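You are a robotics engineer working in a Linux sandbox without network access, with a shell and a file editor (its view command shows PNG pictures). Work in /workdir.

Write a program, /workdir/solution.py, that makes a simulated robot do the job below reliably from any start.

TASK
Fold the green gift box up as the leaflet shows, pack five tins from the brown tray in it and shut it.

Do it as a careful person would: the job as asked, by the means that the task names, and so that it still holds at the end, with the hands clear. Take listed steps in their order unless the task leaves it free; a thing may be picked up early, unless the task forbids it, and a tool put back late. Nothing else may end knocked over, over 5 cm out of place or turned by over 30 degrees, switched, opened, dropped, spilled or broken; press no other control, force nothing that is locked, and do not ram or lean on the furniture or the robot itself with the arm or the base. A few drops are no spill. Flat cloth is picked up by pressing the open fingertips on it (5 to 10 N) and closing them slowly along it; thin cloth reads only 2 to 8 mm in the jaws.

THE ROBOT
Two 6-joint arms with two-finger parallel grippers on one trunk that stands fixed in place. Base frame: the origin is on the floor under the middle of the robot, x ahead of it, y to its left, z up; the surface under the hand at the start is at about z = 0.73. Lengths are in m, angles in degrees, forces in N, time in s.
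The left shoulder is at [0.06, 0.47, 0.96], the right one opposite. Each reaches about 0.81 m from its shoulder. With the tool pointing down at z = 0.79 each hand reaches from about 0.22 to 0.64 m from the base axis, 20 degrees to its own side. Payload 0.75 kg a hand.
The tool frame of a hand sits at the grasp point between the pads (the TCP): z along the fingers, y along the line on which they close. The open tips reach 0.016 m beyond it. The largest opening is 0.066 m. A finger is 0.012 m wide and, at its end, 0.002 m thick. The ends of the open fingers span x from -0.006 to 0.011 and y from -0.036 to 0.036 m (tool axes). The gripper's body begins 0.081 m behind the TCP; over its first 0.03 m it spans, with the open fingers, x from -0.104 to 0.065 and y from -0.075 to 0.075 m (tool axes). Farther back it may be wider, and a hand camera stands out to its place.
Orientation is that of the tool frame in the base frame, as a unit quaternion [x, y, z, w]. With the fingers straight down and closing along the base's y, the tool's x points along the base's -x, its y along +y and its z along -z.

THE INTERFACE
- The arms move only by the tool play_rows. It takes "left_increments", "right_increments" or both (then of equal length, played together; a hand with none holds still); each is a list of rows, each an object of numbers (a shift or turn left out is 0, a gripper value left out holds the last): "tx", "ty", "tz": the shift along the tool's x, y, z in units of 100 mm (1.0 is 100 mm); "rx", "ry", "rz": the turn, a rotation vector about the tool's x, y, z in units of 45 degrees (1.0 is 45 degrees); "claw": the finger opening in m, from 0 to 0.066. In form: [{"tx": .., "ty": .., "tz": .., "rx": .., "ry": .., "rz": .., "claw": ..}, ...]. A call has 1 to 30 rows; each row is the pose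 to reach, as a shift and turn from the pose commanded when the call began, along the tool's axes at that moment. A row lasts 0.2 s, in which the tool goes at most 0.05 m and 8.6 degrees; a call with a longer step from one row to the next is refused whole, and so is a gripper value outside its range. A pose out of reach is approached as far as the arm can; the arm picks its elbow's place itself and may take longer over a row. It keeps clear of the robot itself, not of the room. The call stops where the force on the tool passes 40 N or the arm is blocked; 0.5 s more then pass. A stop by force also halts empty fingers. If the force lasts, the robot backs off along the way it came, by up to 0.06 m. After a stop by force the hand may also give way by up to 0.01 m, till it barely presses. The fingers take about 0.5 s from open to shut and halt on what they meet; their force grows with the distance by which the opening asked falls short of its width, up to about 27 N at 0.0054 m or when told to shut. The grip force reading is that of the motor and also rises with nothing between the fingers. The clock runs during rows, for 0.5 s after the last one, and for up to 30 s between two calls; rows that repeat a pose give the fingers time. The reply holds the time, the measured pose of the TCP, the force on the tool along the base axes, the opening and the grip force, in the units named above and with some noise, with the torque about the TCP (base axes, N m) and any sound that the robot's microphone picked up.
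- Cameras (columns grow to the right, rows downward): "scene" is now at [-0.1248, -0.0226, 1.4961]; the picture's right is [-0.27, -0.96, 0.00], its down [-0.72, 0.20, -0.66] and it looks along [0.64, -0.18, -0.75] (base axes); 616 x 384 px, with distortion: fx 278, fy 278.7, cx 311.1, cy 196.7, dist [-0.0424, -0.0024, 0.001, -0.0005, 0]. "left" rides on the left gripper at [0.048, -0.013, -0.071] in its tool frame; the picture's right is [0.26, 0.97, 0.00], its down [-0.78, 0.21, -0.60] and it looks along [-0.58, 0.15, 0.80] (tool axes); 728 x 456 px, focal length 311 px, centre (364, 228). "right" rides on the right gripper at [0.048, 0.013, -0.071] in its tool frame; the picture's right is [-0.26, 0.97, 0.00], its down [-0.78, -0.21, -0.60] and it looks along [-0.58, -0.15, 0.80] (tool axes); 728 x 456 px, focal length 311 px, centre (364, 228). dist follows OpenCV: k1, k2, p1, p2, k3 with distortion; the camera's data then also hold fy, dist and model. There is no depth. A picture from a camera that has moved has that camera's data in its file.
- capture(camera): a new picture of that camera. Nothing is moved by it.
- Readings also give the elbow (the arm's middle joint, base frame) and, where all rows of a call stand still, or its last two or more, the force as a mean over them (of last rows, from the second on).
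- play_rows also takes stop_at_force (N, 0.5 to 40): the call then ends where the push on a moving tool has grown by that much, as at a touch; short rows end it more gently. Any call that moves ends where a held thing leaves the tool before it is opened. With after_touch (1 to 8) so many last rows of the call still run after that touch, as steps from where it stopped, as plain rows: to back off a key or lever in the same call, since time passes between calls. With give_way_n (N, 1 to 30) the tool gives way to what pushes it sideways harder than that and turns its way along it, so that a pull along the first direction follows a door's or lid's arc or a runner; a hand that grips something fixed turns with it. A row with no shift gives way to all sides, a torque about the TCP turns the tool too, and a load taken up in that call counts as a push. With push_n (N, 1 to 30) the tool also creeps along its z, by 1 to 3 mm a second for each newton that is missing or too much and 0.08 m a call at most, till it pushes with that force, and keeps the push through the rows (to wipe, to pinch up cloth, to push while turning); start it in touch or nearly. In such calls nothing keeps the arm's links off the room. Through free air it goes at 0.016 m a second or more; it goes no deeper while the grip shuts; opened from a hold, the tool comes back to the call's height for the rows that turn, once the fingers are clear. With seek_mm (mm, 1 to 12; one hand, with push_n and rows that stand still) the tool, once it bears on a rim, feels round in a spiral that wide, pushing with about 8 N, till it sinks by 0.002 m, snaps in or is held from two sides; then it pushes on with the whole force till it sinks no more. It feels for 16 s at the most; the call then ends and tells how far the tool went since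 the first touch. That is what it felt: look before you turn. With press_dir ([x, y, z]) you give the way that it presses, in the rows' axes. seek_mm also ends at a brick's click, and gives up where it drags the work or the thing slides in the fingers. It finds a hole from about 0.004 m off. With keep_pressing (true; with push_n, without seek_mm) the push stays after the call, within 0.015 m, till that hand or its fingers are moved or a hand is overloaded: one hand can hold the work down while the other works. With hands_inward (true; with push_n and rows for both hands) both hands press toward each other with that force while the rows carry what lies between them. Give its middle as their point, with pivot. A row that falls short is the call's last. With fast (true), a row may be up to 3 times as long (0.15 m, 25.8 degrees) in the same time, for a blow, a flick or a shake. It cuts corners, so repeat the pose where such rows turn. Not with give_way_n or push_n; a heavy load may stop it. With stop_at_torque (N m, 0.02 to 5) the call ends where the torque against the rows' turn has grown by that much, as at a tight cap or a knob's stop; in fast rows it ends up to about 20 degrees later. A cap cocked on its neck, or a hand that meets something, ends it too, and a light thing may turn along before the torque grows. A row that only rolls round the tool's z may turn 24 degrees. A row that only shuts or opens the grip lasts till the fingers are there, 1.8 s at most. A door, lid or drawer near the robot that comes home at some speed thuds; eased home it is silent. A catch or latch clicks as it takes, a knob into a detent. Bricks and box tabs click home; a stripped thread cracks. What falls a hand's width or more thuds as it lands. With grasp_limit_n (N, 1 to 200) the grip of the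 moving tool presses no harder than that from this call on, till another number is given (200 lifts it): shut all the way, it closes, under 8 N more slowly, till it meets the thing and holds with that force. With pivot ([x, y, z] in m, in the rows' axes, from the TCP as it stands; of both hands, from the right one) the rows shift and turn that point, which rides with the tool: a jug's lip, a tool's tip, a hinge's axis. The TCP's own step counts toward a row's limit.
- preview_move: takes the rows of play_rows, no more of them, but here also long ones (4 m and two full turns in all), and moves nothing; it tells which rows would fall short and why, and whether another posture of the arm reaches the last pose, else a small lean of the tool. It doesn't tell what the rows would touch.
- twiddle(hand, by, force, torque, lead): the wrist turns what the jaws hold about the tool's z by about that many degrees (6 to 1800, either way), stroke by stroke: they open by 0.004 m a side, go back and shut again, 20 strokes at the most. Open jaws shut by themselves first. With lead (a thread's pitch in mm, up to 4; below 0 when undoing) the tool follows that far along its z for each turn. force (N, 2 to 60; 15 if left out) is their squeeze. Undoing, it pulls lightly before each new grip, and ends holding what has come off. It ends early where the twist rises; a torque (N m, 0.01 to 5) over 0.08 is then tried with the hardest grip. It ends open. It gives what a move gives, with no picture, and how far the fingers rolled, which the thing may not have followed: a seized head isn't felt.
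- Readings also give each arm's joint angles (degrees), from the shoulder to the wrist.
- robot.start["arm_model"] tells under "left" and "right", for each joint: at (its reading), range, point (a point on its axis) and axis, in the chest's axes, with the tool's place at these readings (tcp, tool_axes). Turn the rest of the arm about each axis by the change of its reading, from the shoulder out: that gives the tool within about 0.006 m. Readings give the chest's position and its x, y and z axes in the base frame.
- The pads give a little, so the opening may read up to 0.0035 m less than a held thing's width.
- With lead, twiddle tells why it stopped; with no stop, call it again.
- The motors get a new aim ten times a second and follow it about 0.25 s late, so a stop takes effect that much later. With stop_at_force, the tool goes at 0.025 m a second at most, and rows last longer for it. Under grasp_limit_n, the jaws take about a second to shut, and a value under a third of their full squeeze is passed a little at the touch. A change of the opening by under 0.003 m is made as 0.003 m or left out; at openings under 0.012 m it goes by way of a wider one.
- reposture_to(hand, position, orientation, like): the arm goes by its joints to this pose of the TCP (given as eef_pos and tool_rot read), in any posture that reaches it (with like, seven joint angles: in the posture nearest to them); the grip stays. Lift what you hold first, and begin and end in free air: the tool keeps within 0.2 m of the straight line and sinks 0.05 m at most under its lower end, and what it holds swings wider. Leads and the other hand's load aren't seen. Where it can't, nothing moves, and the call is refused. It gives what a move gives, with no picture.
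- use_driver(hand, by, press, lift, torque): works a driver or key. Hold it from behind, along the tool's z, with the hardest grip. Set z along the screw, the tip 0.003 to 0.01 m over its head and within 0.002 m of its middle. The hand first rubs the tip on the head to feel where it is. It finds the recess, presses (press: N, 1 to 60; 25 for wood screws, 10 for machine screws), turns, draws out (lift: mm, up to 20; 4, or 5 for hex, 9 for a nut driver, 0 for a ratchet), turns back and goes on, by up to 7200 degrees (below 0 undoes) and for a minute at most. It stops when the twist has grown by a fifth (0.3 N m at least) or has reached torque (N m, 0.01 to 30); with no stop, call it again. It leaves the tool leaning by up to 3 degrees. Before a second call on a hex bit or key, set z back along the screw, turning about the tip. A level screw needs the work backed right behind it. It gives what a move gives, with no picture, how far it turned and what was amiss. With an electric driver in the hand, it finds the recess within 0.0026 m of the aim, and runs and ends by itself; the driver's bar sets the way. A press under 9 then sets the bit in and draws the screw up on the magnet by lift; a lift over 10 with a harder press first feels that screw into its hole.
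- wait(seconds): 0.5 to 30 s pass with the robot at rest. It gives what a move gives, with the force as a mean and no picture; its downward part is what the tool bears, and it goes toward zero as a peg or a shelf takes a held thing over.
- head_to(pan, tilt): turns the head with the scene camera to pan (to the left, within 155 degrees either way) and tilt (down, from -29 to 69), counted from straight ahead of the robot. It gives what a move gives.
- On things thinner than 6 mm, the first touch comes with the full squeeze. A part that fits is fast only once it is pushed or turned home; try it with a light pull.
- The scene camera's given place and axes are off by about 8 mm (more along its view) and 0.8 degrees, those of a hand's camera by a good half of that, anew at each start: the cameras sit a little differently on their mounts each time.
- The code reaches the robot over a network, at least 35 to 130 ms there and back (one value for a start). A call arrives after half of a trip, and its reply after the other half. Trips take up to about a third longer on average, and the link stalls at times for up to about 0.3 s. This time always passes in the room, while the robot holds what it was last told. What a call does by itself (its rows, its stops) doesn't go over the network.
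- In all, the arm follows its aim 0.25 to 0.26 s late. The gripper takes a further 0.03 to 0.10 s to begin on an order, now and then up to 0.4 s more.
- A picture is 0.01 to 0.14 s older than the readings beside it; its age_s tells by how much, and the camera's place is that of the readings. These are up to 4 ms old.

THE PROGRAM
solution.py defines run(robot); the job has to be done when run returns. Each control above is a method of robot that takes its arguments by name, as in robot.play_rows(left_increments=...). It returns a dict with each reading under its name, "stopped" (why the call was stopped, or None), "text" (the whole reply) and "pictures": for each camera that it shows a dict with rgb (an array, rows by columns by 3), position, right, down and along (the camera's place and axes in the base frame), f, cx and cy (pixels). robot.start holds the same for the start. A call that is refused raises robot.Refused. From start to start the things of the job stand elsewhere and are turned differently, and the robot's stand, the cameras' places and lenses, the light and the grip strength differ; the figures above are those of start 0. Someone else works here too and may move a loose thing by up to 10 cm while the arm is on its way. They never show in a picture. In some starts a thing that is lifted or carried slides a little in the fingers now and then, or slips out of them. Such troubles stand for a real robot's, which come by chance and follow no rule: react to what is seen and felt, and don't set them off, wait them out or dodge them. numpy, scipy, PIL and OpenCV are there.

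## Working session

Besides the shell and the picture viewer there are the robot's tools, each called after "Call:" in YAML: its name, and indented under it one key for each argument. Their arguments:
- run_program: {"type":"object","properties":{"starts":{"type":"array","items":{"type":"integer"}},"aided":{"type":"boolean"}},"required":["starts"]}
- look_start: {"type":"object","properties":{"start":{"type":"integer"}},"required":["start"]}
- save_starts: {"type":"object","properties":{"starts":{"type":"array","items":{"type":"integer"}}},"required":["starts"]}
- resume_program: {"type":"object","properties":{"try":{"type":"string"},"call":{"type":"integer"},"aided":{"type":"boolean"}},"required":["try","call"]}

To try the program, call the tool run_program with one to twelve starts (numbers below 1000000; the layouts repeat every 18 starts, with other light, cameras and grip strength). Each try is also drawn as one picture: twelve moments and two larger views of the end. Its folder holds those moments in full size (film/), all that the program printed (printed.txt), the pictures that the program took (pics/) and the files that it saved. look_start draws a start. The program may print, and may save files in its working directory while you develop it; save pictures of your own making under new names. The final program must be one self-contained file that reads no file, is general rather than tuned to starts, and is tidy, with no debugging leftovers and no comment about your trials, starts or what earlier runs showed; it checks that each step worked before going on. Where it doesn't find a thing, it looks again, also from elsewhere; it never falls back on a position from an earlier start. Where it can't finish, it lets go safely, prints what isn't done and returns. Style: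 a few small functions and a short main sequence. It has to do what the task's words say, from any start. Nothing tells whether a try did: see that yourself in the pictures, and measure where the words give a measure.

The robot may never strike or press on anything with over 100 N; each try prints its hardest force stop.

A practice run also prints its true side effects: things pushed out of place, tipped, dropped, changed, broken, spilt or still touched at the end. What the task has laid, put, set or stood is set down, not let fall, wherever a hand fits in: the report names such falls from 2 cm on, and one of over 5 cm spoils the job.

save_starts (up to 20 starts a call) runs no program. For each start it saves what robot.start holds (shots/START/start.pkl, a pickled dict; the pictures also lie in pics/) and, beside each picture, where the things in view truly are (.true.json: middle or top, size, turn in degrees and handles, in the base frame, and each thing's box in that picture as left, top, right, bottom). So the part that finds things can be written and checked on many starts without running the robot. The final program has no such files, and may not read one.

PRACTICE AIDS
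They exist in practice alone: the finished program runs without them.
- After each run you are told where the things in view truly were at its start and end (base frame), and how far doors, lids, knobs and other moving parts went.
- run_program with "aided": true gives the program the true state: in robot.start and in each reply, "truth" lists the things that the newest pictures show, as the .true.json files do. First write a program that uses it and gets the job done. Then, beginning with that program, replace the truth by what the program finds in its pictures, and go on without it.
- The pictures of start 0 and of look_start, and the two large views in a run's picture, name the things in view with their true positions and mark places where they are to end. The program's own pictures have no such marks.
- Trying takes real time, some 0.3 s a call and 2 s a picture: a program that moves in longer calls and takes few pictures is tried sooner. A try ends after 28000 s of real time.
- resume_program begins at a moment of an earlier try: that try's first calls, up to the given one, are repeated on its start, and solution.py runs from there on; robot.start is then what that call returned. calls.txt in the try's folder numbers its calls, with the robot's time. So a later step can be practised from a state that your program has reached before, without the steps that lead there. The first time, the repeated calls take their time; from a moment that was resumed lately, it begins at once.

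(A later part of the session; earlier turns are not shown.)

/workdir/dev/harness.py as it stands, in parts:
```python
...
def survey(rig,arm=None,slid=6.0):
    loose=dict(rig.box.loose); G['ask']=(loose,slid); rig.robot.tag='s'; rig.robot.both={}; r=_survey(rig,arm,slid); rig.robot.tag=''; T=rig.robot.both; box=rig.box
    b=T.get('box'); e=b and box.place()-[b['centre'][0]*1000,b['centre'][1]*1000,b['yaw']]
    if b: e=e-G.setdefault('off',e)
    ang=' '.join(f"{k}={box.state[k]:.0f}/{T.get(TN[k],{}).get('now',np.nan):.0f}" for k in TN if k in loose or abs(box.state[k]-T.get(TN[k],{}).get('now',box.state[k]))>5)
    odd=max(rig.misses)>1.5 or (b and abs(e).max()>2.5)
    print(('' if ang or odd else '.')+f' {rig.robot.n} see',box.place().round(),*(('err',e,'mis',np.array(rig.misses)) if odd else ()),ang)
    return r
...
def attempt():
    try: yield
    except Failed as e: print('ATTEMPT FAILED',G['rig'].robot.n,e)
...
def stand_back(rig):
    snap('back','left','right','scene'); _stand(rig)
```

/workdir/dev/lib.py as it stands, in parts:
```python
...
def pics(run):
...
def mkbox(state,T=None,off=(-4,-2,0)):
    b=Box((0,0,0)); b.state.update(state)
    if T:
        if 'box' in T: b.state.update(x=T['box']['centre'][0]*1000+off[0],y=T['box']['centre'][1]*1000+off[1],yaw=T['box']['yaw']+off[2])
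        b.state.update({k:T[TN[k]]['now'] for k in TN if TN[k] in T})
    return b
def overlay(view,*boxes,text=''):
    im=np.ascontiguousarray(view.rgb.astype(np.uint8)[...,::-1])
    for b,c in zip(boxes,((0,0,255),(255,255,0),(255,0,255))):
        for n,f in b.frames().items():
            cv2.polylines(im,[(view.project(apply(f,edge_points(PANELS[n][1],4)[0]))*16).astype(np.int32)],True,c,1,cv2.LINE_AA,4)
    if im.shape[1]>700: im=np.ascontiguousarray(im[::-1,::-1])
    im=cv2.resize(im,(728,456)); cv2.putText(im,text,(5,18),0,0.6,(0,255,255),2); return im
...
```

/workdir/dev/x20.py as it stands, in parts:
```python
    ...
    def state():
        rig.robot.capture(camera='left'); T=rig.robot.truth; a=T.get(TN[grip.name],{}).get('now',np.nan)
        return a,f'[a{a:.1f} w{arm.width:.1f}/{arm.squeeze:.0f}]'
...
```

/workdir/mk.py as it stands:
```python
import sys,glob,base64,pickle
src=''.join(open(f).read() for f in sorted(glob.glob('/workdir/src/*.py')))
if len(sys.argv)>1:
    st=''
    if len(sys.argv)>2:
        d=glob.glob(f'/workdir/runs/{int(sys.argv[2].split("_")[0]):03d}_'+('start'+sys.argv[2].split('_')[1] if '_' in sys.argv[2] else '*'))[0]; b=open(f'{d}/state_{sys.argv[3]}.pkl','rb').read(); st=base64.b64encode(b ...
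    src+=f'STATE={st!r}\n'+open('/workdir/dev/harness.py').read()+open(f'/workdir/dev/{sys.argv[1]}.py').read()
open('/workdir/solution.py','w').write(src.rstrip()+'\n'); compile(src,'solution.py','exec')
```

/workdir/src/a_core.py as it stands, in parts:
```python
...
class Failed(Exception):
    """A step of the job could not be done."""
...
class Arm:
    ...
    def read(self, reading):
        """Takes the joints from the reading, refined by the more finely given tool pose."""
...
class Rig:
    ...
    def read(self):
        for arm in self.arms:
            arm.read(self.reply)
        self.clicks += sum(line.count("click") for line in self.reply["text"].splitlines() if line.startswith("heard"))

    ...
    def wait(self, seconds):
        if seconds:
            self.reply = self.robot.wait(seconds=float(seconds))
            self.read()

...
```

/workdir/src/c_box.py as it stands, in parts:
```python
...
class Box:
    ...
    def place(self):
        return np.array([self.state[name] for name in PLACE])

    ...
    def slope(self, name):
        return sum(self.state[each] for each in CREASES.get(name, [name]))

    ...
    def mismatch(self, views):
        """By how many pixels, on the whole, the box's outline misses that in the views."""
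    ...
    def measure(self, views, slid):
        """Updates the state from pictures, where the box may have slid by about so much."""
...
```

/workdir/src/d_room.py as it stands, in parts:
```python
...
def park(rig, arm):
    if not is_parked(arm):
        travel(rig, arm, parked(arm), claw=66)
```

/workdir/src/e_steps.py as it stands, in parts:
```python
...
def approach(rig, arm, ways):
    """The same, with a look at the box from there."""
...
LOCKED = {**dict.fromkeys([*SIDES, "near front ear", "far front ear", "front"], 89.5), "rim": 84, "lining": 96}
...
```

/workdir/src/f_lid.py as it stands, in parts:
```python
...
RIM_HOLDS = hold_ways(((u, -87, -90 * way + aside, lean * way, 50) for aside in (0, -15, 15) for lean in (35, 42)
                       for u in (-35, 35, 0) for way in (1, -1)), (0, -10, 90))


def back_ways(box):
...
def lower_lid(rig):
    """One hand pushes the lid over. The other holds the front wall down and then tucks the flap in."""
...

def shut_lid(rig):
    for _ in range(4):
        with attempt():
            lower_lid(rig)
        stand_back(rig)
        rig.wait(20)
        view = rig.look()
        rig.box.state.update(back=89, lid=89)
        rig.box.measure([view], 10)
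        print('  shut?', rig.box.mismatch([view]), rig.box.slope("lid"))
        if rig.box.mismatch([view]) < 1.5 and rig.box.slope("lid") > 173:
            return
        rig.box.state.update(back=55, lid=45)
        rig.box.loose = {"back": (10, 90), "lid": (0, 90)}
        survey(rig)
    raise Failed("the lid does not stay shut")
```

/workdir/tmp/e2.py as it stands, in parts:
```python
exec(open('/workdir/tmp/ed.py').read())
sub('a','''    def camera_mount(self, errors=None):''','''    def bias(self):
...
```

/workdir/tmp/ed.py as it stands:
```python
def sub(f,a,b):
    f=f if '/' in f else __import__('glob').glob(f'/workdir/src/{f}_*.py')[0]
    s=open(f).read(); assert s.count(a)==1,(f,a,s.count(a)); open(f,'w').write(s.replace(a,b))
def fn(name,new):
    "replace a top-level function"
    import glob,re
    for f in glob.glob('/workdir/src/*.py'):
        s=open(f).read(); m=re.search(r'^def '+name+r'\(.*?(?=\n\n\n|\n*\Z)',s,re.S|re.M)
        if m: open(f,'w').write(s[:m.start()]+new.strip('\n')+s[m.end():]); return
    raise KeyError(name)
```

```bash
cd /workdir && cat dev/lib.py && cat > tmp/t21.py <<'E'
exec(open('/workdir/dev/lib.py').read())
P=pics('060_start17')
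ims=[]
for ns in ((825,826),(813,814),(846,847)):
    vs=[P[n]['load']() for n in ns]
    for start in ((89,89),(85,75)):
        b=mkbox(P[ns[0]]['state']); b.locked=LOCKED; b.state.update(back=start[0],lid=start[1]); b.loose={'back':(10,90),'lid':(0,96)}
        b.measure(vs,10); print(ns,start,b.place().round(),round(b.state['back'],1),round(b.state['lid'],1),round(b.mismatch(vs),2))
    ims.append(overlay(vs[0],b))
cv2.imwrite('/workdir/tmp/a.jpg',np.hstack(ims[:2]))
E
python3 tmp/t21.py
```

```text
import glob,pickle,json
exec(''.join(open(f).read() for f in sorted(glob.glob('/workdir/src/*.py'))))
np.set_printoptions(suppress=True,linewidth=200,precision=1)
def start(s): return pickle.load(open(f'/workdir/shots/{s}/start.pkl','rb'))
def things(s):
    T={}
    for f in glob.glob(f'/workdir/shots/{s}/pics/*.true.json'):
        for t in json.load(open(f))['things']:
            if t['name']=='tin': T.setdefault('tins',set()).add(tuple(t['centre']))
            else: T.setdefault(t['name'],t)
    return T
TN={'front':'front wall','rim':'wall top','lining':'inner wall','back':'back wall','lid':'lid','flap':'lid flap'}
for _a,_b in(('near','left'),('far','right')):
    for _n in('side','front ear','back ear'): TN[f'{_a} {_n}']=f'{_b} {_n}'
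    TN[f'{_a} wing']=f'{_b} lid wing'
BIAS=np.zeros(3)
def pics(run):
    d=glob.glob(f'/workdir/runs/{run}*')[0]; out={}
    for name,cam,pose,truth,arms,state,ask in pickle.load(open(d+'/pics.pkl','rb')):
        T={t['name'].replace('green gift box','').strip() or 'box':t for t in truth or []}
        def load(name=name,cam=cam,pose=pose):
            v=View({**cam,'rgb':cv2.imread(f'{d}/{name}.jpg')[...,::-1]}); v.pose=pose
            if 'scene' in name: v.hide(PLATE-BIAS)
            return v
        out[int(name[1:5])]=dict(name=name,load=load,T=T,truth=truth,arms=arms,state=state,ask=ask)
    return out
def mkbox(state,T=None,off=(-4,-2,0)):
    b=Box((0,0,0)); b.state.update(state)
    if T:
        if 'box' in T: b.state.update(x=T['box']['centre'][0]*1000+off[0],y=T['box']['centre'][1]*1000+off[1],yaw=T['box']['yaw']+off[2])
        b.state.update({k:T[TN[k]]['now'] for k in TN if TN[k] in T})
    return b
def overlay(view,*boxes,text=''):
    im=np.ascontiguousarray(view.rgb.astype(np.uint8)[...,::-1])
    for b,c in zip(boxes,((0,0,255),(255,255,0),(255,0,255))):
        for n,f in b.frames().items():
            cv2.polylines(im,[(view.project(apply(f,edge_points(PANELS[n][1],4)[0]))*16).astype(np.int32)],True,c,1,cv2.LINE_AA,4)
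    if im.shape[1]>700: im=np.ascontiguousarray(im[::-1,::-1])
    im=cv2.resize(im,(728,456)); cv2.putText(im,text,(5,18),0,0.6,(0,255,255),2); return im
def montage(ims,cols=3,sc=0.66):
    ims=[cv2.resize(i,None,fx=sc,fy=sc,interpolation=cv2.INTER_AREA) for i in ims]; ims+=[ims[0]*0]*(-len(ims)%cols)
    cv2.imwrite('/workdir/tmp/a.jpg',np.vstack([np.hstack(ims[i:i+cols]) for i in range(0,len(ims),cols)]))
(825, 826) (89, 89) [327.  38. -14.] 88.2 92.4 0.32
(825, 826) (85, 75) [327.  38. -14.] 88.1 92.5 0.33
(813, 814) (89, 89) [327.  37. -14.] 87.1 93.7 0.45
(813, 814) (85, 75) [327.  37. -14.] 87.2 93.6 0.45
(846, 847) (89, 89) [327.  37. -14.] 86.7 94.4 0.43
(846, 847) (85, 75) [327.  37. -14.] 86.7 94.4 0.43
```

View /workdir/tmp/a.jpg

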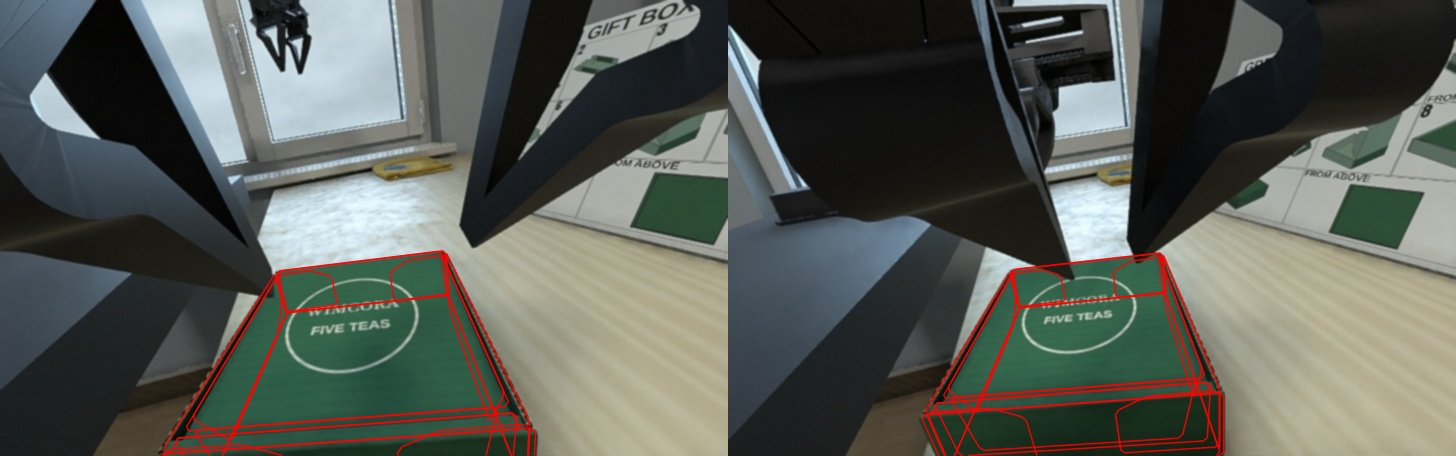

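```bash
cd /workdir && python3 - <<'E'
exec(open('tmp/ed.py').read())
fn('shut_lid','''
def shut_lid(rig):
    """Lowers the lid until, left alone for a while, it is seen to be level from above and from the front."""
    for _ in range(4):
        with attempt():
            lower_lid(rig)
        stand_back(rig)
        rig.wait(20)
        rig.box.state.update(back=89, lid=89)
        rig.box.loose = AJAR
        survey(rig, slid=10)
        rig.box.loose = AJAR
        approach(rig, rig.right, RIM_HOLDS)
        if rig.box.slope("lid") > 177:
            return park(rig, rig.right)
    raise Failed("the lid does not stay shut")
''')
sub('f','''for u in (-35, 35, 0) for way in (1, -1)), (0, -10, 90))
''','''for u in (-35, 35, 0) for way in (1, -1)), (0, -10, 90))
AJAR = {"back": (10, 90), "lid": (0, 96)}
''')
E
python3 mk.py all
```

```text
(no output)
```

Call:
run_program:
  starts: [0,1,2,4,5,6,7,8,10,11,13,14]
  aided: true

```text
start 0: the program ran to its end; ended at 1372 s after 752 calls; force stops 1, the hardest at 40 N; side effects: none; picture: runs/068_start0/film.png
truly, at the start (base frame, m): green gift box middle [0.358, 0.21, 0.731], turned -11.0 degrees; tin middle [0.418, -0.11, 0.749], turned 71.0 degrees; green gift box inside top [0.358, 0.212, 0.733], turned -11.0 degrees; tin middle [0.46, -0.168, 0.749], turned 46.0 degrees; tin middle [0.346, -0.117, 0.749], turned 121.0 degrees; tin middle [0.388, -0.175, 0.749], turned 96.0 degrees; tin middle [0.316, -0.182, 0.749], turned 146.0 degrees; brown tray middle [0.385, -0.144, 0.737], turned 96.0 degrees; green gift box front wall middle [0.335, 0.095, 0.731], turned to -0.0 degrees (shut 90.0, open 0.0); green gift box wall top middle [0.329, 0.068, 0.731], turned to -0.0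 degrees (shut 90.0, open 0.0); green gift box inner wall middle [0.324, 0.04, 0.731], turned to 0.0 degrees (shut 90.0, open 0.0); green gift box left front ear middle [0.226, 0.117, 0.731], turned to -0.0 degrees (shut 90.0, open 0.0); green gift box right front ear middle [0.444, 0.073, 0.731], turned to -0.0 degrees (shut 90.0, open 0.0); green gift box left side middle [0.249, 0.232, 0.731], turned to 0.0 degrees (shut 90.0, open 0.0); green gift box right side middle [0.468, 0.188, 0.731], turned to 0.0 degrees (shut 90.0, open 0.0); gift box leaflet middle [0.621, 0.148, 0.863], turned -93.0 degrees
truly, at the end (base frame, m): green gift box middle [0.366, 0.053, 0.731], turned 0.0 degrees; yellow t-shirt middle [0.533, 0.785, 0.741], its own corners (two of the hem, then the upper outer ends) [[0.643, 0.813, 0.743], [0.642, 0.737, 0.738], [0.563, 0.719, 0.739], [0.562, 0.848, 0.741]], the middle of its top edge [0.645, 0.79, 0.739], 28% lying open
truly, parts that move: green gift box front wall turns from 90 (shut) to 0 (open) degrees: -0 at the start, -1.7 to 91.8 on the way, 89.4 at the end; green gift box wall top turns from 90 (shut) to 0 (open) degrees: -0 at the start, -1.2 to 88.4 on the way, 86.7 at the end; green gift box inner wall turns from 90 (shut) to 0 (open) degrees: 0 at the start, 0 to 122.9 on the way, 92.5 at the end; green gift box left front ear turns from 90 (shut) to 0 (open) degrees: -0 at the start, -0.1 to 139.7 on the way, 89.6 at the end; green gift box right front ear turns from 90 (shut) to 0 (open) degrees: -0 at the start, -0.6 to 138.8 on the way, 89.6 at the end; green gift box left side turns from 90 (shut) to 0 (open) degrees: 0 at the start, 0 to 133.6 on the way, 89.5 at the end; green gift box right side turns from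 90 (shut) to 0 (open) degrees: 0 at the start, 0 to 134.2 on the way, 89.5 at the end; green gift box lid flap turns from 90 (shut) to 0 (open) degrees: 0 at the start, 0 to 137.1 on the way, 86.9 at the end
                                                                                                                                                                                                                                                                                                                                                                                                                                                                                                                                                                                                                                                                                                                                                                                                                                                                                                                                                                                                                                                                                                                                                                                                                                                                                                                                                                                                                                                                                                                                                                                                                                                                                                                                                                                                                                                                                                                                                                                                                                                                                                                                                                                                                                                                               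                                                                                                                                                                                                                                                                                                                   .

start 1: the program ran to its end; ended at 1275 s after 675 calls; force stops 0; side effects: none; picture: runs/068_start1/film.png
truly, at the start (base frame, m): green gift box middle [0.382, 0.29, 0.731], turned -17.0 degrees; tin middle [0.446, -0.112, 0.749], turned -122.0 degrees; green gift box inside top [0.383, 0.292, 0.733], turned -17.0 degrees; tin middle [0.383, -0.146, 0.749], turned -147.0 degrees; tin middle [0.508, -0.149, 0.749], turned -72.0 degrees; tin middle [0.385, -0.074, 0.749], turned -172.0 degrees; tin middle [0.444, -0.183, 0.749], turned -97.0 degrees; green gift box wall top middle [0.34, 0.151, 0.731], turned to -0.0 degrees (shut 90.0, open 0.0); green gift box inner wall middle [0.332, 0.125, 0.731], turned to 0.0 degrees (shut 90.0, open 0.0); green gift box front wall middle [0.348, 0.179, 0.731], turned to -0.0 degrees (shut 90.0, open 0.0); green gift box left front ear middle [0.241, 0.21, 0.731], turned to -0.0 degrees (shut 90.0, open 0.0); green gift box right front ear middle [0.455, 0.146, 0.731], turned to -0.0 degrees (shut 90.0, open 0.0); green gift box left side middle [0.275, 0.323, 0.731], turned to 0.0 degrees (shut 90.0, open 0.0); green gift box right side middle [0.489, 0.258, 0.731], turned to 0.0 degrees (shut 90.0, open 0.0); brown tray middle [0.43, -0.138, 0.737], turned -122.0 degrees; green gift box back wall middle [0.416, 0.402, 0.731], turned to -0.0 degrees (shut 90.0, open 0.0)
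truly, at the end (base frame, m): green gift box middle [0.32, 0.084, 0.731], turned 6.0 degrees
truly, parts that move: green gift box wall top turns from 90 (shut) to 0 (open) degrees: -0 at the start, -1.6 to 89.6 on the way, 88 at the end; green gift box inner wall turns from 90 (shut) to 0 (open) degrees: 0 at the start, 0 to 123.5 on the way, 91.1 at the end; green gift box front wall turns from 90 (shut) to 0 (open) degrees: -0 at the start, -2.3 to 91 on the way, 89.4 at the end; green gift box left front ear turns from 90 (shut) to 0 (open) degrees: -0 at the start, -1.2 to 140.3 on the way, 89.6 at the end; green gift box right front ear turns from 90 (shut) to 0 (open) degrees: -0 at the start, -1.6 to 139.7 on the way, 89.6 at the end; green gift box left side turns from 90 (shut) to 0 (open) degrees: 0 at the start, 0 to 135.2 on the way, 89.6 at the end; green gift box right side turns from 90 (shut) to 0 (open) degrees: 0 at the start, 0 to 135.1 on the way, 89.6 at the end; green gift box back wall turns from 90 (shut) to 0 (open) degrees: -0 at the start, -1.2 to 90.5 on the way, 87.6 at the end
                                                                                                                                                                                                                                                                                                                                                                                                                                                                                                                                                                                                                                                                                                                                                                                                                                                                                                                                                                                                                                                                                                                                                                                                                                                                                                                     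                                                                                                                                                                                                                                                                                                                                                                                                                                                                                                                                                                                                                                                                                                                                                                                                                                                                                                                                                                                                                                                                                                                                                                                                                                                                             .

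start 2: the program ran to its end; ended at 1499 s after 850 calls; force stops 3, the hardest at 40 N; side effects: none; picture: runs/068_start2/film.png
truly, at the start (base frame, m): green gift box middle [0.305, 0.266, 0.731], turned 18.0 degrees; tin middle [0.3, -0.11, 0.749], turned 88.0 degrees; green gift box inside top [0.304, 0.267, 0.733], turned 18.0 degrees; tin middle [0.367, -0.215, 0.749], turned 13.0 degrees; tin middle [0.364, -0.143, 0.749], turned 38.0 degrees; tin middle [0.239, -0.148, 0.749], turned 113.0 degrees; tin middle [0.303, -0.181, 0.749], turned 63.0 degrees; green gift box wall top middle [0.35, 0.128, 0.731], turned to -0.0 degrees (shut 90.0, open 0.0); green gift box front wall middle [0.341, 0.155, 0.731], turned to -0.0 degrees (shut 90.0, open 0.0); green gift box inner wall middle [0.358, 0.101, 0.731], turned to 0.0 degrees (shut 90.0, open 0.0); green gift box left front ear middle [0.235, 0.119, 0.731], turned to -0.0 degrees (shut 90.0, open 0.0); green gift box right front ear middle [0.447, 0.188, 0.731], turned to -0.0 degrees (shut 90.0, open 0.0); brown tray middle [0.317, -0.154, 0.737], turned 63.0 degrees; green gift box left side middle [0.199, 0.231, 0.731], turned to 0.0 degrees (shut 90.0, open 0.0); green gift box right side middle [0.411, 0.3, 0.731], turned to 0.0 degrees (shut 90.0, open 0.0); green gift box back wall middle [0.269, 0.377, 0.731], turned to -0.0 degrees (shut 90.0, open 0.0)
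truly, at the end (base frame, m): yellow t-shirt middle [0.533, 0.785, 0.741], its own corners (two of the hem, then the upper outer ends) [[0.643, 0.813, 0.743], [0.642, 0.737, 0.738], [0.563, 0.719, 0.739], [0.562, 0.848, 0.741]], the middle of its top edge [0.645, 0.79, 0.739], 28% lying open
truly, parts that move: green gift box wall top turns from 90 (shut) to 0 (open) degrees: -0 at the start, -1.1 to 80.6 on the way, 79 at the end; green gift box front wall turns from 90 (shut) to 0 (open) degrees: -0 at the start, -0.2 to 91.3 on the way, 89.5 at the end; green gift box inner wall turns from 90 (shut) to 0 (open) degrees: 0 at the start, 0 to 137.9 on the way, 100.1 at the end; green gift box left front ear turns from 90 (shut) to 0 (open) degrees: -0 at the start, -0.4 to 139.9 on the way, 89.6 at the end; green gift box right front ear turns from 90 (shut) to 0 (open) degrees: -0 at the start, -0.6 to 139.4 on the way, 89.6 at the end; green gift box left side turns from 90 (shut) to 0 (open) degrees: 0 at the start, 0 to 134.1 on the way, 89.5 at the end; green gift box right side turns from 90 (shut) to 0 (open) degrees: 0 at the start, 0 to 132.7 on the way, 89.5 at the end; green gift box back wall turns from 90 (shut) to 0 (open) degrees: -0 at the start, -0.9 to 88.3 on the way, 88.3 at the end
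                                                                                                                                                                                                                                                                                                                                                                                                                                                                                                                                                                                                                                                                                                                                                                                                                                                                                                                                                                                                                                                                                                                                                                                                                                                                                                                                                                                                                                                                                                                                                                                                                                                                                                                                                                                                                                                                                                                                                                                                                                                                                                                                                                                                                                                                                                                                                                                                                                                                                                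                                                                                                  .

start 4: the program ran to its end; ended at 1276 s after 692 calls; force stops 0; side effects: none; picture: runs/068_start4/film.png
truly, at the start (base frame, m): green gift box middle [0.402, 0.28, 0.731], turned 21.0 degrees; tin middle [0.353, -0.18, 0.749], turned -165.0 degrees; green gift box inside top [0.401, 0.282, 0.733], turned 21.0 degrees; tin middle [0.366, -0.109, 0.749], turned 145.0 degrees; tin middle [0.433, -0.084, 0.749], turned 120.0 degrees; tin middle [0.421, -0.155, 0.749], turned 170.0 degrees; tin middle [0.408, -0.226, 0.749], turned -140.0 degrees; green gift box left front ear middle [0.341, 0.13, 0.731], turned to -0.0 degrees (shut 90.0, open 0.0); green gift box left side middle [0.298, 0.239, 0.731], turned to 0.0 degrees (shut 90.0, open 0.0); green gift box front wall middle [0.444, 0.171, 0.731], turned to -0.0 degrees (shut 90.0, open 0.0); green gift box wall top middle [0.455, 0.145, 0.731], turned to -0.0 degrees (shut 90.0, open 0.0); green gift box inner wall middle [0.465, 0.119, 0.731], turned to 0.0 degrees (shut 90.0, open 0.0); brown tray middle [0.39, -0.15, 0.737], turned 170.0 degrees; green gift box left back ear middle [0.256, 0.348, 0.731], turned to 0.0 degrees (shut 90.0, open 0.0); green gift box right front ear middle [0.548, 0.211, 0.731], turned to -0.0 degrees (shut 90.0, open 0.0); green gift box back wall middle [0.359, 0.389, 0.731], turned to -0.0 degrees (shut 90.0, open 0.0)
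truly, at the end (base frame, m): yellow t-shirt middle [0.583, 0.785, 0.741], its own corners (two of the hem, then the upper outer ends) [[0.693, 0.813, 0.743], [0.692, 0.737, 0.738], [0.613, 0.719, 0.739], [0.612, 0.848, 0.741]], the middle of its top edge [0.695, 0.79, 0.739], 28% lying open
truly, parts that move: green gift box left front ear turns from 90 (shut) to 0 (open) degrees: -0 at the start, -0 to 138.6 on the way, 89.6 at the end; green gift box left side turns from 90 (shut) to 0 (open) degrees: 0 at the start, 0 to 132.9 on the way, 89.5 at the end; green gift box front wall turns from 90 (shut) to 0 (open) degrees: -0 at the start, -0.4 to 91.6 on the way, 89.4 at the end; green gift box wall top turns from 90 (shut) to 0 (open) degrees: -0 at the start, -1.5 to 91.7 on the way, 89.9 at the end; green gift box inner wall turns from 90 (shut) to 0 (open) degrees: 0 at the start, 0 to 122 on the way, 89.3 at the end; green gift box left back ear turns from 90 (shut) to 0 (open) degrees: 0 at the start, -0.1 to 139.9 on the way, 83.4 at the end; green gift box right front ear turns from 90 (shut) to 0 (open) degrees: -0 at the start, -1.3 to 139.6 on the way, 89.6 at the end; green gift box back wall turns from 90 (shut) to 0 (open) degrees: -0 at the start, -0.9 to 88.5 on the way, 88.5 at the end
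                                                                                                                                                                                                                                                                                                                                                                                                                                                                                                                                                                                                                                                                                                                                                                                                                                                                                                                                                                                                                                                                                                                                                                                                                                                                                                                                                                                                                                                                                                                                                                                                                                                                                                                                                                                                                                                                                                                                                                                                                                                                                                                                                                                                                                                                                                                                                                                                                                                                                                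                                                                                                  .

start 5: the program ran to its end; ended at 1240 s after 760 calls; force stops 2, the hardest at 45 N; side effects: none; picture: runs/068_start5/film.png
truly, at the start (base frame, m): green gift box middle [0.356, 0.345, 0.731], turned 27.0 degrees; tin middle [0.418, 0.015, 0.749], turned 20.0 degrees; green gift box inside top [0.355, 0.346, 0.733], turned 27.0 degrees; tin middle [0.382, -0.047, 0.749], turned -30.0 degrees; tin middle [0.418, -0.109, 0.749], turned -55.0 degrees; tin middle [0.346, -0.11, 0.749], turned -80.0 degrees; tin middle [0.454, -0.047, 0.749], turned -5.0 degrees; brown tray middle [0.409, -0.063, 0.737], turned -30.0 degrees; green gift box front wall middle [0.408, 0.24, 0.731], turned to -0.0 degrees (shut 90.0, open 0.0); green gift box wall top middle [0.421, 0.215, 0.731], turned to -0.0 degrees (shut 90.0, open 0.0); green gift box inner wall middle [0.433, 0.19, 0.731], turned to 0.0 degrees (shut 90.0, open 0.0); green gift box left front ear middle [0.309, 0.19, 0.731], turned to -0.0 degrees (shut 90.0, open 0.0); green gift box left side middle [0.256, 0.295, 0.731], turned to 0.0 degrees (shut 90.0, open 0.0); green gift box right front ear middle [0.508, 0.289, 0.731], turned to -0.0 degrees (shut 90.0, open 0.0); green gift box right side middle [0.456, 0.395, 0.731], turned to 0.0 degrees (shut 90.0, open 0.0); green gift box back wall middle [0.304, 0.449, 0.731], turned to -0.0 degrees (shut 90.0, open 0.0)
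truly, at the end (base frame, m): green gift box middle [0.315, 0.118, 0.731], turned -35.0 degrees; tin middle [0.418, 0.015, 0.749], turned 20.0 degrees; green gift box inside top [0.316, 0.12, 0.733], turned -35.0 degrees; tin middle [0.38, -0.042, 0.749], turned -30.0 degrees; tin middle [0.418, -0.109, 0.749], turned -55.0 degrees; tin middle [0.346, -0.11, 0.749], turned -80.0 degrees; tin middle [0.454, -0.047, 0.749], turned -5.0 degrees; green gift box left lid wing middle [0.378, 0.357, 0.75], turned to 75.8 degrees (shut 90.0, open 0.0); green gift box lid flap middle [0.498, 0.378, 0.752], turned to 80.6 degrees (shut 90.0, open 0.0); green gift box lid middle [0.447, 0.305, 0.731], turned to -0.0 degrees (shut 90.0, open 0.0); green gift box left back ear middle [0.32, 0.228, 0.757], turned to 81.8 degrees (shut 90.0, open 0.0)
truly, parts that move: green gift box front wall turns from 90 (shut) to 0 (open) degrees: -0 at the start, -2 to 91.3 on the way, 89.4 at the end; green gift box wall top turns from 90 (shut) to 0 (open) degrees: -0 at the start, -1.7 to 86.1 on the way, 85.1 at the end; green gift box inner wall turns from 90 (shut) to 0 (open) degrees: 0 at the start, 0 to 122.3 on the way, 94 at the end; green gift box left front ear turns from 90 (shut) to 0 (open) degrees: -0 at the start, -0 to 139.6 on the way, 89.6 at the end; green gift box left side turns from 90 (shut) to 0 (open) degrees: 0 at the start, 0 to 133.9 on the way, 89.1 at the end; green gift box right front ear turns from 90 (shut) to 0 (open) degrees: -0 at the start, -1.5 to 139.8 on the way, 89.9 at the end; green gift box right side turns from 90 (shut) to 0 (open) degrees: 0 at the start, 0 to 134.9 on the way, 88.9 at the end; green gift box back wall turns from 90 (shut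) to 0 (open) degrees: -0 at the start, -4.5 to 3.8 on the way, 0 at the end
                                                                                                                                                                                                                                                                                                                                                                                                                                                                                                                                                                                                                                                                                                                                                                                                                                                                                                                                                                                                                                                                                                                                                                                                                                                                                                                                                                                                                                                                                                                                                                                                                                                                                                                                                                                                                                                                                                                                                                                                                                                                                                                                                                                                                                                                                                                                                                                                                   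                                                                                                                                                                               .

start 6: the program ran to its end; ended at 1410 s after 787 calls; force stops 2, the hardest at 46 N; side effects: none; picture: runs/068_start6/film.png
truly, at the start (base frame, m): green gift box middle [0.412, 0.057, 0.731], turned 32.0 degrees; tin middle [0.395, -0.256, 0.749], turned 43.0 degrees; green gift box inside top [0.412, 0.059, 0.733], turned 32.0 degrees; tin middle [0.356, -0.196, 0.749], turned 68.0 degrees; tin middle [0.324, -0.26, 0.749], turned 93.0 degrees; tin middle [0.252, -0.264, 0.749], turned 143.0 degrees; tin middle [0.284, -0.2, 0.749], turned 118.0 degrees; brown tray middle [0.322, -0.229, 0.737], turned 93.0 degrees; green gift box left side middle [0.318, -0.002, 0.731], turned to 0.0 degrees (shut 90.0, open 0.0); green gift box left back ear middle [0.256, 0.097, 0.731], turned to 0.0 degrees (shut 90.0, open 0.0); green gift box back wall middle [0.35, 0.156, 0.731], turned to -0.0 degrees (shut 90.0, open 0.0); green gift box left front ear middle [0.38, -0.102, 0.731], turned to -0.0 degrees (shut 90.0, open 0.0); green gift box front wall middle [0.474, -0.042, 0.731], turned to -0.0 degrees (shut 90.0, open 0.0); green gift box right side middle [0.507, 0.116, 0.731], turned to 0.0 degrees (shut 90.0, open 0.0); green gift box wall top middle [0.489, -0.066, 0.731], turned to -0.0 degrees (shut 90.0, open 0.0); green gift box right back ear middle [0.445, 0.215, 0.731], turned to 0.0 degrees (shut 90.0, open 0.0)
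truly, at the end (base frame, m): yellow t-shirt middle [0.583, 0.635, 0.741], its own corners (two of the hem, then the upper outer ends) [[0.693, 0.663, 0.743], [0.692, 0.587, 0.738], [0.613, 0.569, 0.739], [0.613, 0.698, 0.741]], the middle of its top edge [0.695, 0.64, 0.739], 28% lying open; brown tray middle [0.322, -0.229, 0.737], turned 93.0 degrees
truly, parts that move: green gift box left side turns from 90 (shut) to 0 (open) degrees: 0 at the start, 0 to 135.3 on the way, 89.5 at the end; green gift box left back ear turns from 90 (shut) to 0 (open) degrees: 0 at the start, -1.3 to 139.8 on the way, 89.6 at the end; green gift box back wall turns from 90 (shut) to 0 (open) degrees: -0 at the start, -1.2 to 90.5 on the way, 89.6 at the end; green gift box left front ear turns from 90 (shut) to 0 (open) degrees: -0 at the start, -1.3 to 140 on the way, 89.6 at the end; green gift box front wall turns from 90 (shut) to 0 (open) degrees: -0 at the start, -0.6 to 92.3 on the way, 89.5 at the end; green gift box right side turns from 90 (shut) to 0 (open) degrees: 0 at the start, 0 to 134.6 on the way, 89.5 at the end; green gift box wall top turns from 90 (shut) to 0 (open) degrees: -0 at the start, -1.5 to 82.1 on the way, 81.8 at the end; green gift box right back ear turns from 90 (shut) to 0 (open) degrees: 0 at the start, -0.7 to 140.4 on the way, 89.5 at the end
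                                                                                                                                                                                                                                                                                                                                                                                                                                                                                                                                                                                                                                                                                                                                                                                                                                                                                                                                                                                                                                                                                                                                                                                                                                                                                                                                                                                                                                                                                                                                                                                                                                                                                                                                                                                                                                                                                                                                                                                                                                                                                                                                                                                                                                                                                                                                                                                                                                                                                                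                                                                                                  .

start 7: the program ran to its end; ended at 1574 s after 896 calls; force stops 3, the hardest at 49 N; side effects: none; picture: runs/068_start7/film.png
truly, at the start (base frame, m): green gift box middle [0.421, 0.257, 0.731], turned -15.0 degrees; tin middle [0.37, -0.096, 0.749], turned 147.0 degrees; green gift box inside top [0.422, 0.258, 0.733], turned -15.0 degrees; tin middle [0.513, -0.078, 0.749], turned 47.0 degrees; tin middle [0.441, -0.087, 0.749], turned 97.0 degrees; tin middle [0.398, -0.03, 0.749], turned 122.0 degrees; tin middle [0.469, -0.021, 0.749], turned 72.0 degrees; brown tray middle [0.437, -0.056, 0.737], turned 97.0 degrees; green gift box inner wall middle [0.377, 0.09, 0.731], turned to 0.0 degrees (shut 90.0, open 0.0); green gift box front wall middle [0.392, 0.144, 0.731], turned to -0.0 degrees (shut 90.0, open 0.0); green gift box wall top middle [0.384, 0.117, 0.731], turned to -0.0 degrees (shut 90.0, open 0.0); green gift box left front ear middle [0.284, 0.172, 0.731], turned to -0.0 degrees (shut 90.0, open 0.0); green gift box left side middle [0.314, 0.285, 0.731], turned to 0.0 degrees (shut 90.0, open 0.0); green gift box right front ear middle [0.499, 0.115, 0.731], turned to -0.0 degrees (shut 90.0, open 0.0); green gift box right side middle [0.529, 0.228, 0.731], turned to 0.0 degrees (shut 90.0, open 0.0); green gift box back wall middle [0.451, 0.37, 0.731], turned to -0.0 degrees (shut 90.0, open 0.0)
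truly, at the end (base frame, m): green gift box back wall middle [0.338, 0.225, 0.757], turned to 87.6 degrees (shut 90.0, open 0.0)
truly, parts that move: green gift box inner wall turns from 90 (shut) to 0 (open) degrees: 0 at the start, 0 to 124.4 on the way, 94.4 at the end; green gift box front wall turns from 90 (shut) to 0 (open) degrees: -0 at the start, -1.6 to 91.2 on the way, 89.4 at the end; green gift box wall top turns from 90 (shut) to 0 (open) degrees: -0 at the start, -1.7 to 85 on the way, 84.8 at the end; green gift box left front ear turns from 90 (shut) to 0 (open) degrees: -0 at the start, -0 to 139.9 on the way, 89.6 at the end; green gift box left side turns from 90 (shut) to 0 (open) degrees: 0 at the start, 0 to 133.5 on the way, 89.6 at the end; green gift box right front ear turns from 90 (shut) to 0 (open) degrees: -0 at the start, -1.7 to 139.3 on the way, 89.6 at the end; green gift box right side turns from 90 (shut) to 0 (open) degrees: 0 at the start, 0 to 135.6 on the way, 89.6 at the end; green gift box back wall turns from 90 (shut) to 0 (open) degrees: -0 at the start, -0.8 to 87.6 on the way, 87.6 at the end
                                                                                                                                                                                                                                                                                                                                                                                                                                                                                                                                                                                                                                                                                                                                                                                                                                                                                                                                                                                                                                                                                                                                                                                                                                                                                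                                                                                                                                                                                                                                                                                                                                                                                                                                                                                                                                                                                                                                                                                                                                                                                                                                                                                                                                                                                                                                                                                                                                                                                                                                                                                                                  .

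start 8: the program ran to its end; ended at 1343 s after 740 calls; force stops 0; side effects: none; picture: runs/068_start8/film.png
truly, at the start (base frame, m): green gift box middle [0.388, 0.129, 0.731], turned 12.0 degrees; tin middle [0.299, -0.215, 0.749], turned 33.0 degrees; green gift box inside top [0.388, 0.131, 0.733], turned 12.0 degrees; tin middle [0.279, -0.284, 0.749], turned -17.0 degrees; tin middle [0.258, -0.353, 0.749], turned -67.0 degrees; tin middle [0.327, -0.336, 0.749], turned -42.0 degrees; tin middle [0.348, -0.267, 0.749], turned 8.0 degrees; green gift box left front ear middle [0.304, -0.009, 0.731], turned to -0.0 degrees (shut 90.0, open 0.0); green gift box left side middle [0.279, 0.105, 0.731], turned to 0.0 degrees (shut 90.0, open 0.0); green gift box front wall middle [0.413, 0.015, 0.731], turned to -0.0 degrees (shut 90.0, open 0.0); green gift box wall top middle [0.419, -0.012, 0.731], turned to -0.0 degrees (shut 90.0, open 0.0); green gift box inner wall middle [0.425, -0.04, 0.731], turned to 0.0 degrees (shut 90.0, open 0.0); green gift box left back ear middle [0.254, 0.219, 0.731], turned to 0.0 degrees (shut 90.0, open 0.0); green gift box right front ear middle [0.522, 0.039, 0.731], turned to -0.0 degrees (shut 90.0, open 0.0); green gift box back wall middle [0.363, 0.243, 0.731], turned to -0.0 degrees (shut 90.0, open 0.0); brown tray middle [0.308, -0.293, 0.737], turned -17.0 degrees
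truly, at the end (base frame, m): green gift box middle [0.322, 0.027, 0.731], turned -14.0 degrees; yellow t-shirt middle [0.583, 0.635, 0.741], its own corners (two of the hem, then the upper outer ends) [[0.693, 0.663, 0.743], [0.692, 0.587, 0.738], [0.613, 0.569, 0.739], [0.613, 0.698, 0.741]], the middle of its top edge [0.695, 0.64, 0.739], 28% lying open; brown tray middle [0.308, -0.293, 0.737], turned -17.0 degrees
truly, parts that move: green gift box left front ear turns from 90 (shut) to 0 (open) degrees: -0 at the start, -0.3 to 139.6 on the way, 89.6 at the end; green gift box left side turns from 90 (shut) to 0 (open) degrees: 0 at the start, 0 to 133.4 on the way, 89.6 at the end; green gift box front wall turns from 90 (shut) to 0 (open) degrees: -0 at the start, -0.8 to 90.6 on the way, 89.5 at the end; green gift box wall top turns from 90 (shut) to 0 (open) degrees: -0 at the start, -1.4 to 81.8 on the way, 80.2 at the end; green gift box inner wall turns from 90 (shut) to 0 (open) degrees: 0 at the start, 0 to 138.9 on the way, 98.9 at the end; green gift box left back ear turns from 90 (shut) to 0 (open) degrees: 0 at the start, 0 to 139.8 on the way, 89.4 at the end; green gift box right front ear turns from 90 (shut) to 0 (open) degrees: -0 at the start, -1.2 to 139.3 on the way, 89.6 at the end; green gift box back wall turns from 90 (shut) to 0 (open) degrees: -0 at the start, -0.7 to 90.5 on the way, 87.7 at the end
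                                                                                                                                                                                                                                                                                                                                                                                                                                                                                                                                                                                                                                                                                                                                                                                                                                                                                                                                                                                                                                                                                                                                                                                                                                                                                                                                                                                                                                                                                                                                                                                                                                                                                                                                                                                                                                                                                                                                                                                                                                                                                                                                                                                                                                                                                                                                                                                                                                                                                                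                                                                                                  .

start 10: the program ran to its end; ended at 1413 s after 760 calls; force stops 1, the hardest at 44 N; side effects: none; picture: runs/068_start10/film.png
truly, at the start (base frame, m): green gift box middle [0.364, 0.171, 0.731], turned 5.0 degrees; tin middle [0.504, -0.222, 0.749], turned -66.0 degrees; green gift box inside top [0.364, 0.173, 0.733], turned 5.0 degrees; tin middle [0.375, -0.159, 0.749], turned -166.0 degrees; tin middle [0.38, -0.23, 0.749], turned -141.0 degrees; tin middle [0.444, -0.262, 0.749], turned -91.0 degrees; tin middle [0.44, -0.191, 0.749], turned -116.0 degrees; brown tray middle [0.426, -0.218, 0.737], turned -116.0 degrees; green gift box front wall middle [0.373, 0.055, 0.731], turned to -0.0 degrees (shut 90.0, open 0.0); green gift box wall top middle [0.375, 0.026, 0.731], turned to -0.0 degrees (shut 90.0, open 0.0); green gift box left front ear middle [0.262, 0.045, 0.731], turned to -0.0 degrees (shut 90.0, open 0.0); green gift box left side middle [0.252, 0.162, 0.731], turned to 0.0 degrees (shut 90.0, open 0.0); green gift box inner wall middle [0.377, -0.002, 0.731], turned to 0.0 degrees (shut 90.0, open 0.0); green gift box right front ear middle [0.484, 0.063, 0.731], turned to -0.0 degrees (shut 90.0, open 0.0); green gift box right side middle [0.475, 0.18, 0.731], turned to 0.0 degrees (shut 90.0, open 0.0); green gift box back wall middle [0.354, 0.287, 0.731], turned to -0.0 degrees (shut 90.0, open 0.0)
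truly, at the end (base frame, m): yellow t-shirt middle [0.583, 0.685, 0.741], its own corners (two of the hem, then the upper outer ends) [[0.693, 0.713, 0.743], [0.692, 0.637, 0.738], [0.613, 0.619, 0.739], [0.612, 0.748, 0.741]], the middle of its top edge [0.695, 0.69, 0.739], 28% lying open
truly, parts that move: green gift box front wall turns from 90 (shut) to 0 (open) degrees: -0 at the start, -1.1 to 90.7 on the way, 89.4 at the end; green gift box wall top turns from 90 (shut) to 0 (open) degrees: -0 at the start, -1.3 to 91.3 on the way, 89.5 at the end; green gift box left front ear turns from 90 (shut) to 0 (open) degrees: -0 at the start, -1.4 to 139.7 on the way, 89.6 at the end; green gift box left side turns from 90 (shut) to 0 (open) degrees: 0 at the start, 0 to 135.4 on the way, 89.6 at the end; green gift box inner wall turns from 90 (shut) to 0 (open) degrees: 0 at the start, 0 to 140.8 on the way, 89.7 at the end; green gift box right front ear turns from 90 (shut) to 0 (open) degrees: -0 at the start, -1.6 to 139.6 on the way, 89.6 at the end; green gift box right side turns from 90 (shut) to 0 (open) degrees: 0 at the start, 0 to 135.2 on the way, 89.6 at the end; green gift box back wall turns from 90 (shut) to 0 (open) degrees: -0 at the start, -1 to 90.5 on the way, 88.4 at the end
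                                                                                                                                                                                                                                                                                                                                                                                                                                                                                                                                                                                                                                                                                                                                                                                                                                                                                                                                                                                                                                                                                                                                                                                                                                                                                                                                                                                                                                                                                                                                                                                                                                                                                                                                                                                                                                                                                                                                                                                                                                                                                                                                                                                                                                                                                                                                                                                                                                                                                                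                                                                                                  .

start 11: the program ran to its end; ended at 1359 s after 693 calls; force stops 1, the hardest at 40 N; side effects: none; picture: runs/068_start11/film.png
truly, at the start (base frame, m): green gift box middle [0.406, 0.291, 0.731], turned 0.0 degrees; tin middle [0.496, -0.095, 0.749], turned -104.0 degrees; green gift box inside top [0.406, 0.293, 0.733], turned 0.0 degrees; tin middle [0.426, -0.078, 0.749], turned -154.0 degrees; tin middle [0.446, -0.147, 0.749], turned -129.0 degrees; tin middle [0.516, -0.164, 0.749], turned -79.0 degrees; tin middle [0.566, -0.112, 0.749], turned -54.0 degrees; green gift box left front ear middle [0.294, 0.174, 0.731], turned to -0.0 degrees (shut 90.0, open 0.0); green gift box wall top middle [0.405, 0.146, 0.731], turned to -0.0 degrees (shut 90.0, open 0.0); green gift box front wall middle [0.405, 0.174, 0.731], turned to -0.0 degrees (shut 90.0, open 0.0); green gift box inner wall middle [0.405, 0.118, 0.731], turned to 0.0 degrees (shut 90.0, open 0.0); green gift box left side middle [0.294, 0.291, 0.731], turned to 0.0 degrees (shut 90.0, open 0.0); green gift box right front ear middle [0.517, 0.173, 0.731], turned to -0.0 degrees (shut 90.0, open 0.0); brown tray middle [0.488, -0.126, 0.737], turned -104.0 degrees; green gift box right side middle [0.517, 0.291, 0.731], turned to 0.0 degrees (shut 90.0, open 0.0); green gift box left back ear middle [0.295, 0.408, 0.731], turned to 0.0 degrees (shut 90.0, open 0.0)
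truly, at the end (base frame, m): green gift box middle [0.326, 0.069, 0.731], turned 8.0 degrees
truly, parts that move: green gift box left front ear turns from 90 (shut) to 0 (open) degrees: -0 at the start, -0.1 to 139.5 on the way, 89.6 at the end; green gift box wall top turns from 90 (shut) to 0 (open) degrees: -0 at the start, -1.8 to 90.5 on the way, 88.8 at the end; green gift box front wall turns from 90 (shut) to 0 (open) degrees: -0 at the start, -2.1 to 90.8 on the way, 89.4 at the end; green gift box inner wall turns from 90 (shut) to 0 (open) degrees: 0 at the start, 0 to 123.3 on the way, 90.3 at the end; green gift box left side turns from 90 (shut) to 0 (open) degrees: 0 at the start, 0 to 134 on the way, 89.6 at the end; green gift box right front ear turns from 90 (shut) to 0 (open) degrees: -0 at the start, -0.5 to 140 on the way, 89.6 at the end; green gift box right side turns from 90 (shut) to 0 (open) degrees: 0 at the start, 0 to 134.6 on the way, 89.6 at the end; green gift box left back ear turns from 90 (shut) to 0 (open) degrees: 0 at the start, -0.3 to 140.3 on the way, 83.5 at the end
                                                                                                                                                                                                                                                                                                                                                                                                                                                                                                                                                                                                                                                                                                                                                                                                                                                                                                                                                                                                                                                                                                                                                                                                                                                                                                                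                                                                                                                                                                                                                                                                                                                                                                                                                                                                                                                                                                                                                                                                                                                                                                                                                                                                                                                                                                                                                                                                                                                                                                                                                                                                                  .

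start 13: the program ran to its end; ended at 1312 s after 717 calls; force stops 1, the hardest at 40 N; side effects: none; picture: runs/068_start13/film.png
truly, at the start (base frame, m): green gift box middle [0.448, 0.116, 0.731], turned -19.0 degrees; tin middle [0.464, -0.324, 0.749], turned -89.0 degrees; green gift box inside top [0.449, 0.117, 0.733], turned -19.0 degrees; tin middle [0.534, -0.335, 0.749], turned -64.0 degrees; tin middle [0.554, -0.212, 0.749], turned 11.0 degrees; tin middle [0.58, -0.279, 0.749], turned -14.0 degrees; tin middle [0.509, -0.268, 0.749], turned -39.0 degrees; green gift box left front ear middle [0.304, 0.041, 0.731], turned to -0.0 degrees (shut 90.0, open 0.0); green gift box front wall middle [0.41, 0.005, 0.731], turned to -0.0 degrees (shut 90.0, open 0.0); green gift box left side middle [0.342, 0.152, 0.731], turned to 0.0 degrees (shut 90.0, open 0.0); green gift box wall top middle [0.401, -0.022, 0.731], turned to -0.0 degrees (shut 90.0, open 0.0); green gift box inner wall middle [0.392, -0.048, 0.731], turned to 0.0 degrees (shut 90.0, open 0.0); green gift box right front ear middle [0.515, -0.032, 0.731], turned to -0.0 degrees (shut 90.0, open 0.0); brown tray middle [0.533, -0.287, 0.737], turned -39.0 degrees; green gift box left back ear middle [0.38, 0.262, 0.731], turned to 0.0 degrees (shut 90.0, open 0.0); green gift box right side middle [0.554, 0.079, 0.731], turned to 0.0 degrees (shut 90.0, open 0.0)
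truly, at the end (base frame, m): brown tray middle [0.533, -0.287, 0.737], turned -39.0 degrees
truly, parts that move: green gift box left front ear turns from 90 (shut) to 0 (open) degrees: -0 at the start, -2.3 to 139.4 on the way, 89.6 at the end; green gift box front wall turns from 90 (shut) to 0 (open) degrees: -0 at the start, -0.4 to 91 on the way, 89.4 at the end; green gift box left side turns from 90 (shut) to 0 (open) degrees: 0 at the start, 0 to 136.1 on the way, 89.5 at the end; green gift box wall top turns from 90 (shut) to 0 (open) degrees: -0 at the start, -1.3 to 89.4 on the way, 87.8 at the end; green gift box inner wall turns from 90 (shut) to 0 (open) degrees: 0 at the start, 0 to 122.5 on the way, 91.3 at the end; green gift box right front ear turns from 90 (shut) to 0 (open) degrees: -0 at the start, -0.2 to 139 on the way, 89.6 at the end; green gift box left back ear turns from 90 (shut) to 0 (open) degrees: 0 at the start, -2.4 to 139.6 on the way, 89.5 at the end; green gift box right side turns from 90 (shut) to 0 (open) degrees: 0 at the start, 0 to 134.4 on the way, 89.5 at the end
                                                                                                                                                                                                                                                                                                                                                                                                                                                                                                                                                                                                                                                                                                                                                                                                                                                                                                                                                                                                                                                                                                                                                                                                                                                                                                                 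                                                                                                                                                                                                                                                                                                                                                                                                                                                                                                                                                                                                                                                                                                                                                                                                                                                                                                                                                                                                                                                                                                                                                                                                                                                                                 .

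start 14: the program ran to its end; ended at 1346 s after 759 calls; force stops 0; side effects: none; picture: runs/068_start14/film.png
truly, at the start (base frame, m): green gift box middle [0.34, 0.113, 0.731], turned 22.0 degrees; tin middle [0.41, -0.277, 0.749], turned -34.0 degrees; green gift box inside top [0.339, 0.114, 0.733], turned 22.0 degrees; tin middle [0.421, -0.206, 0.749], turned 16.0 degrees; tin middle [0.354, -0.231, 0.749], turned -9.0 degrees; tin middle [0.343, -0.302, 0.749], turned -59.0 degrees; tin middle [0.366, -0.16, 0.749], turned 41.0 degrees; green gift box front wall middle [0.384, 0.005, 0.731], turned to -0.0 degrees (shut 90.0, open 0.0); green gift box wall top middle [0.395, -0.022, 0.731], turned to -0.0 degrees (shut 90.0, open 0.0); green gift box inner wall middle [0.405, -0.048, 0.731], turned to 0.0 degrees (shut 90.0, open 0.0); green gift box left front ear middle [0.281, -0.038, 0.731], turned to -0.0 degrees (shut 90.0, open 0.0); green gift box left side middle [0.236, 0.071, 0.731], turned to 0.0 degrees (shut 90.0, open 0.0); green gift box right front ear middle [0.487, 0.046, 0.731], turned to -0.0 degrees (shut 90.0, open 0.0); green gift box right side middle [0.443, 0.155, 0.731], turned to 0.0 degrees (shut 90.0, open 0.0); brown tray middle [0.385, -0.236, 0.737], turned -9.0 degrees; green gift box back wall middle [0.296, 0.221, 0.731], turned to -0.0 degrees (shut 90.0, open 0.0)
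truly, at the end (base frame, m): yellow t-shirt middle [0.533, 0.635, 0.741], its own corners (two of the hem, then the upper outer ends) [[0.643, 0.663, 0.743], [0.642, 0.587, 0.738], [0.563, 0.569, 0.739], [0.562, 0.698, 0.741]], the middle of its top edge [0.645, 0.64, 0.739], 28% lying open
truly, parts that move: green gift box front wall turns from 90 (shut) to 0 (open) degrees: -0 at the start, -1.1 to 90.6 on the way, 89.5 at the end; green gift box wall top turns from 90 (shut) to 0 (open) degrees: -0 at the start, -1.3 to 81.2 on the way, 79.5 at the end; green gift box inner wall turns from 90 (shut) to 0 (open) degrees: 0 at the start, 0 to 140.1 on the way, 99.5 at the end; green gift box left front ear turns from 90 (shut) to 0 (open) degrees: -0 at the start, -1.8 to 139.4 on the way, 89.6 at the end; green gift box left side turns from 90 (shut) to 0 (open) degrees: 0 at the start, 0 to 135.7 on the way, 89.6 at the end; green gift box right front ear turns from 90 (shut) to 0 (open) degrees: -0 at the start, -1.4 to 139.3 on the way, 89.6 at the end; green gift box right side turns from 90 (shut) to 0 (open) degrees: 0 at the start, 0 to 134.5 on the way, 89.6 at the end; green gift box back wall turns from 90 (shut) to 0 (open) degrees: -0 at the start, -0.7 to 90.5 on the way, 88.3 at the end
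                                                                                                                                                                                                                                                                                                                                                                                                                                                                                                                                                                                                                                                                                                                                                                                                                                                                                                                                                                                                                                                                                                                                                                                                                                                                                                                                                                                                                                                                                                                                                                                                                                                                                                                                                                                                                                                                                                                                                                                                                                                                                                                                                                                                                                                                                                                                                                                                                                                                                                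                                                                                                  .
```

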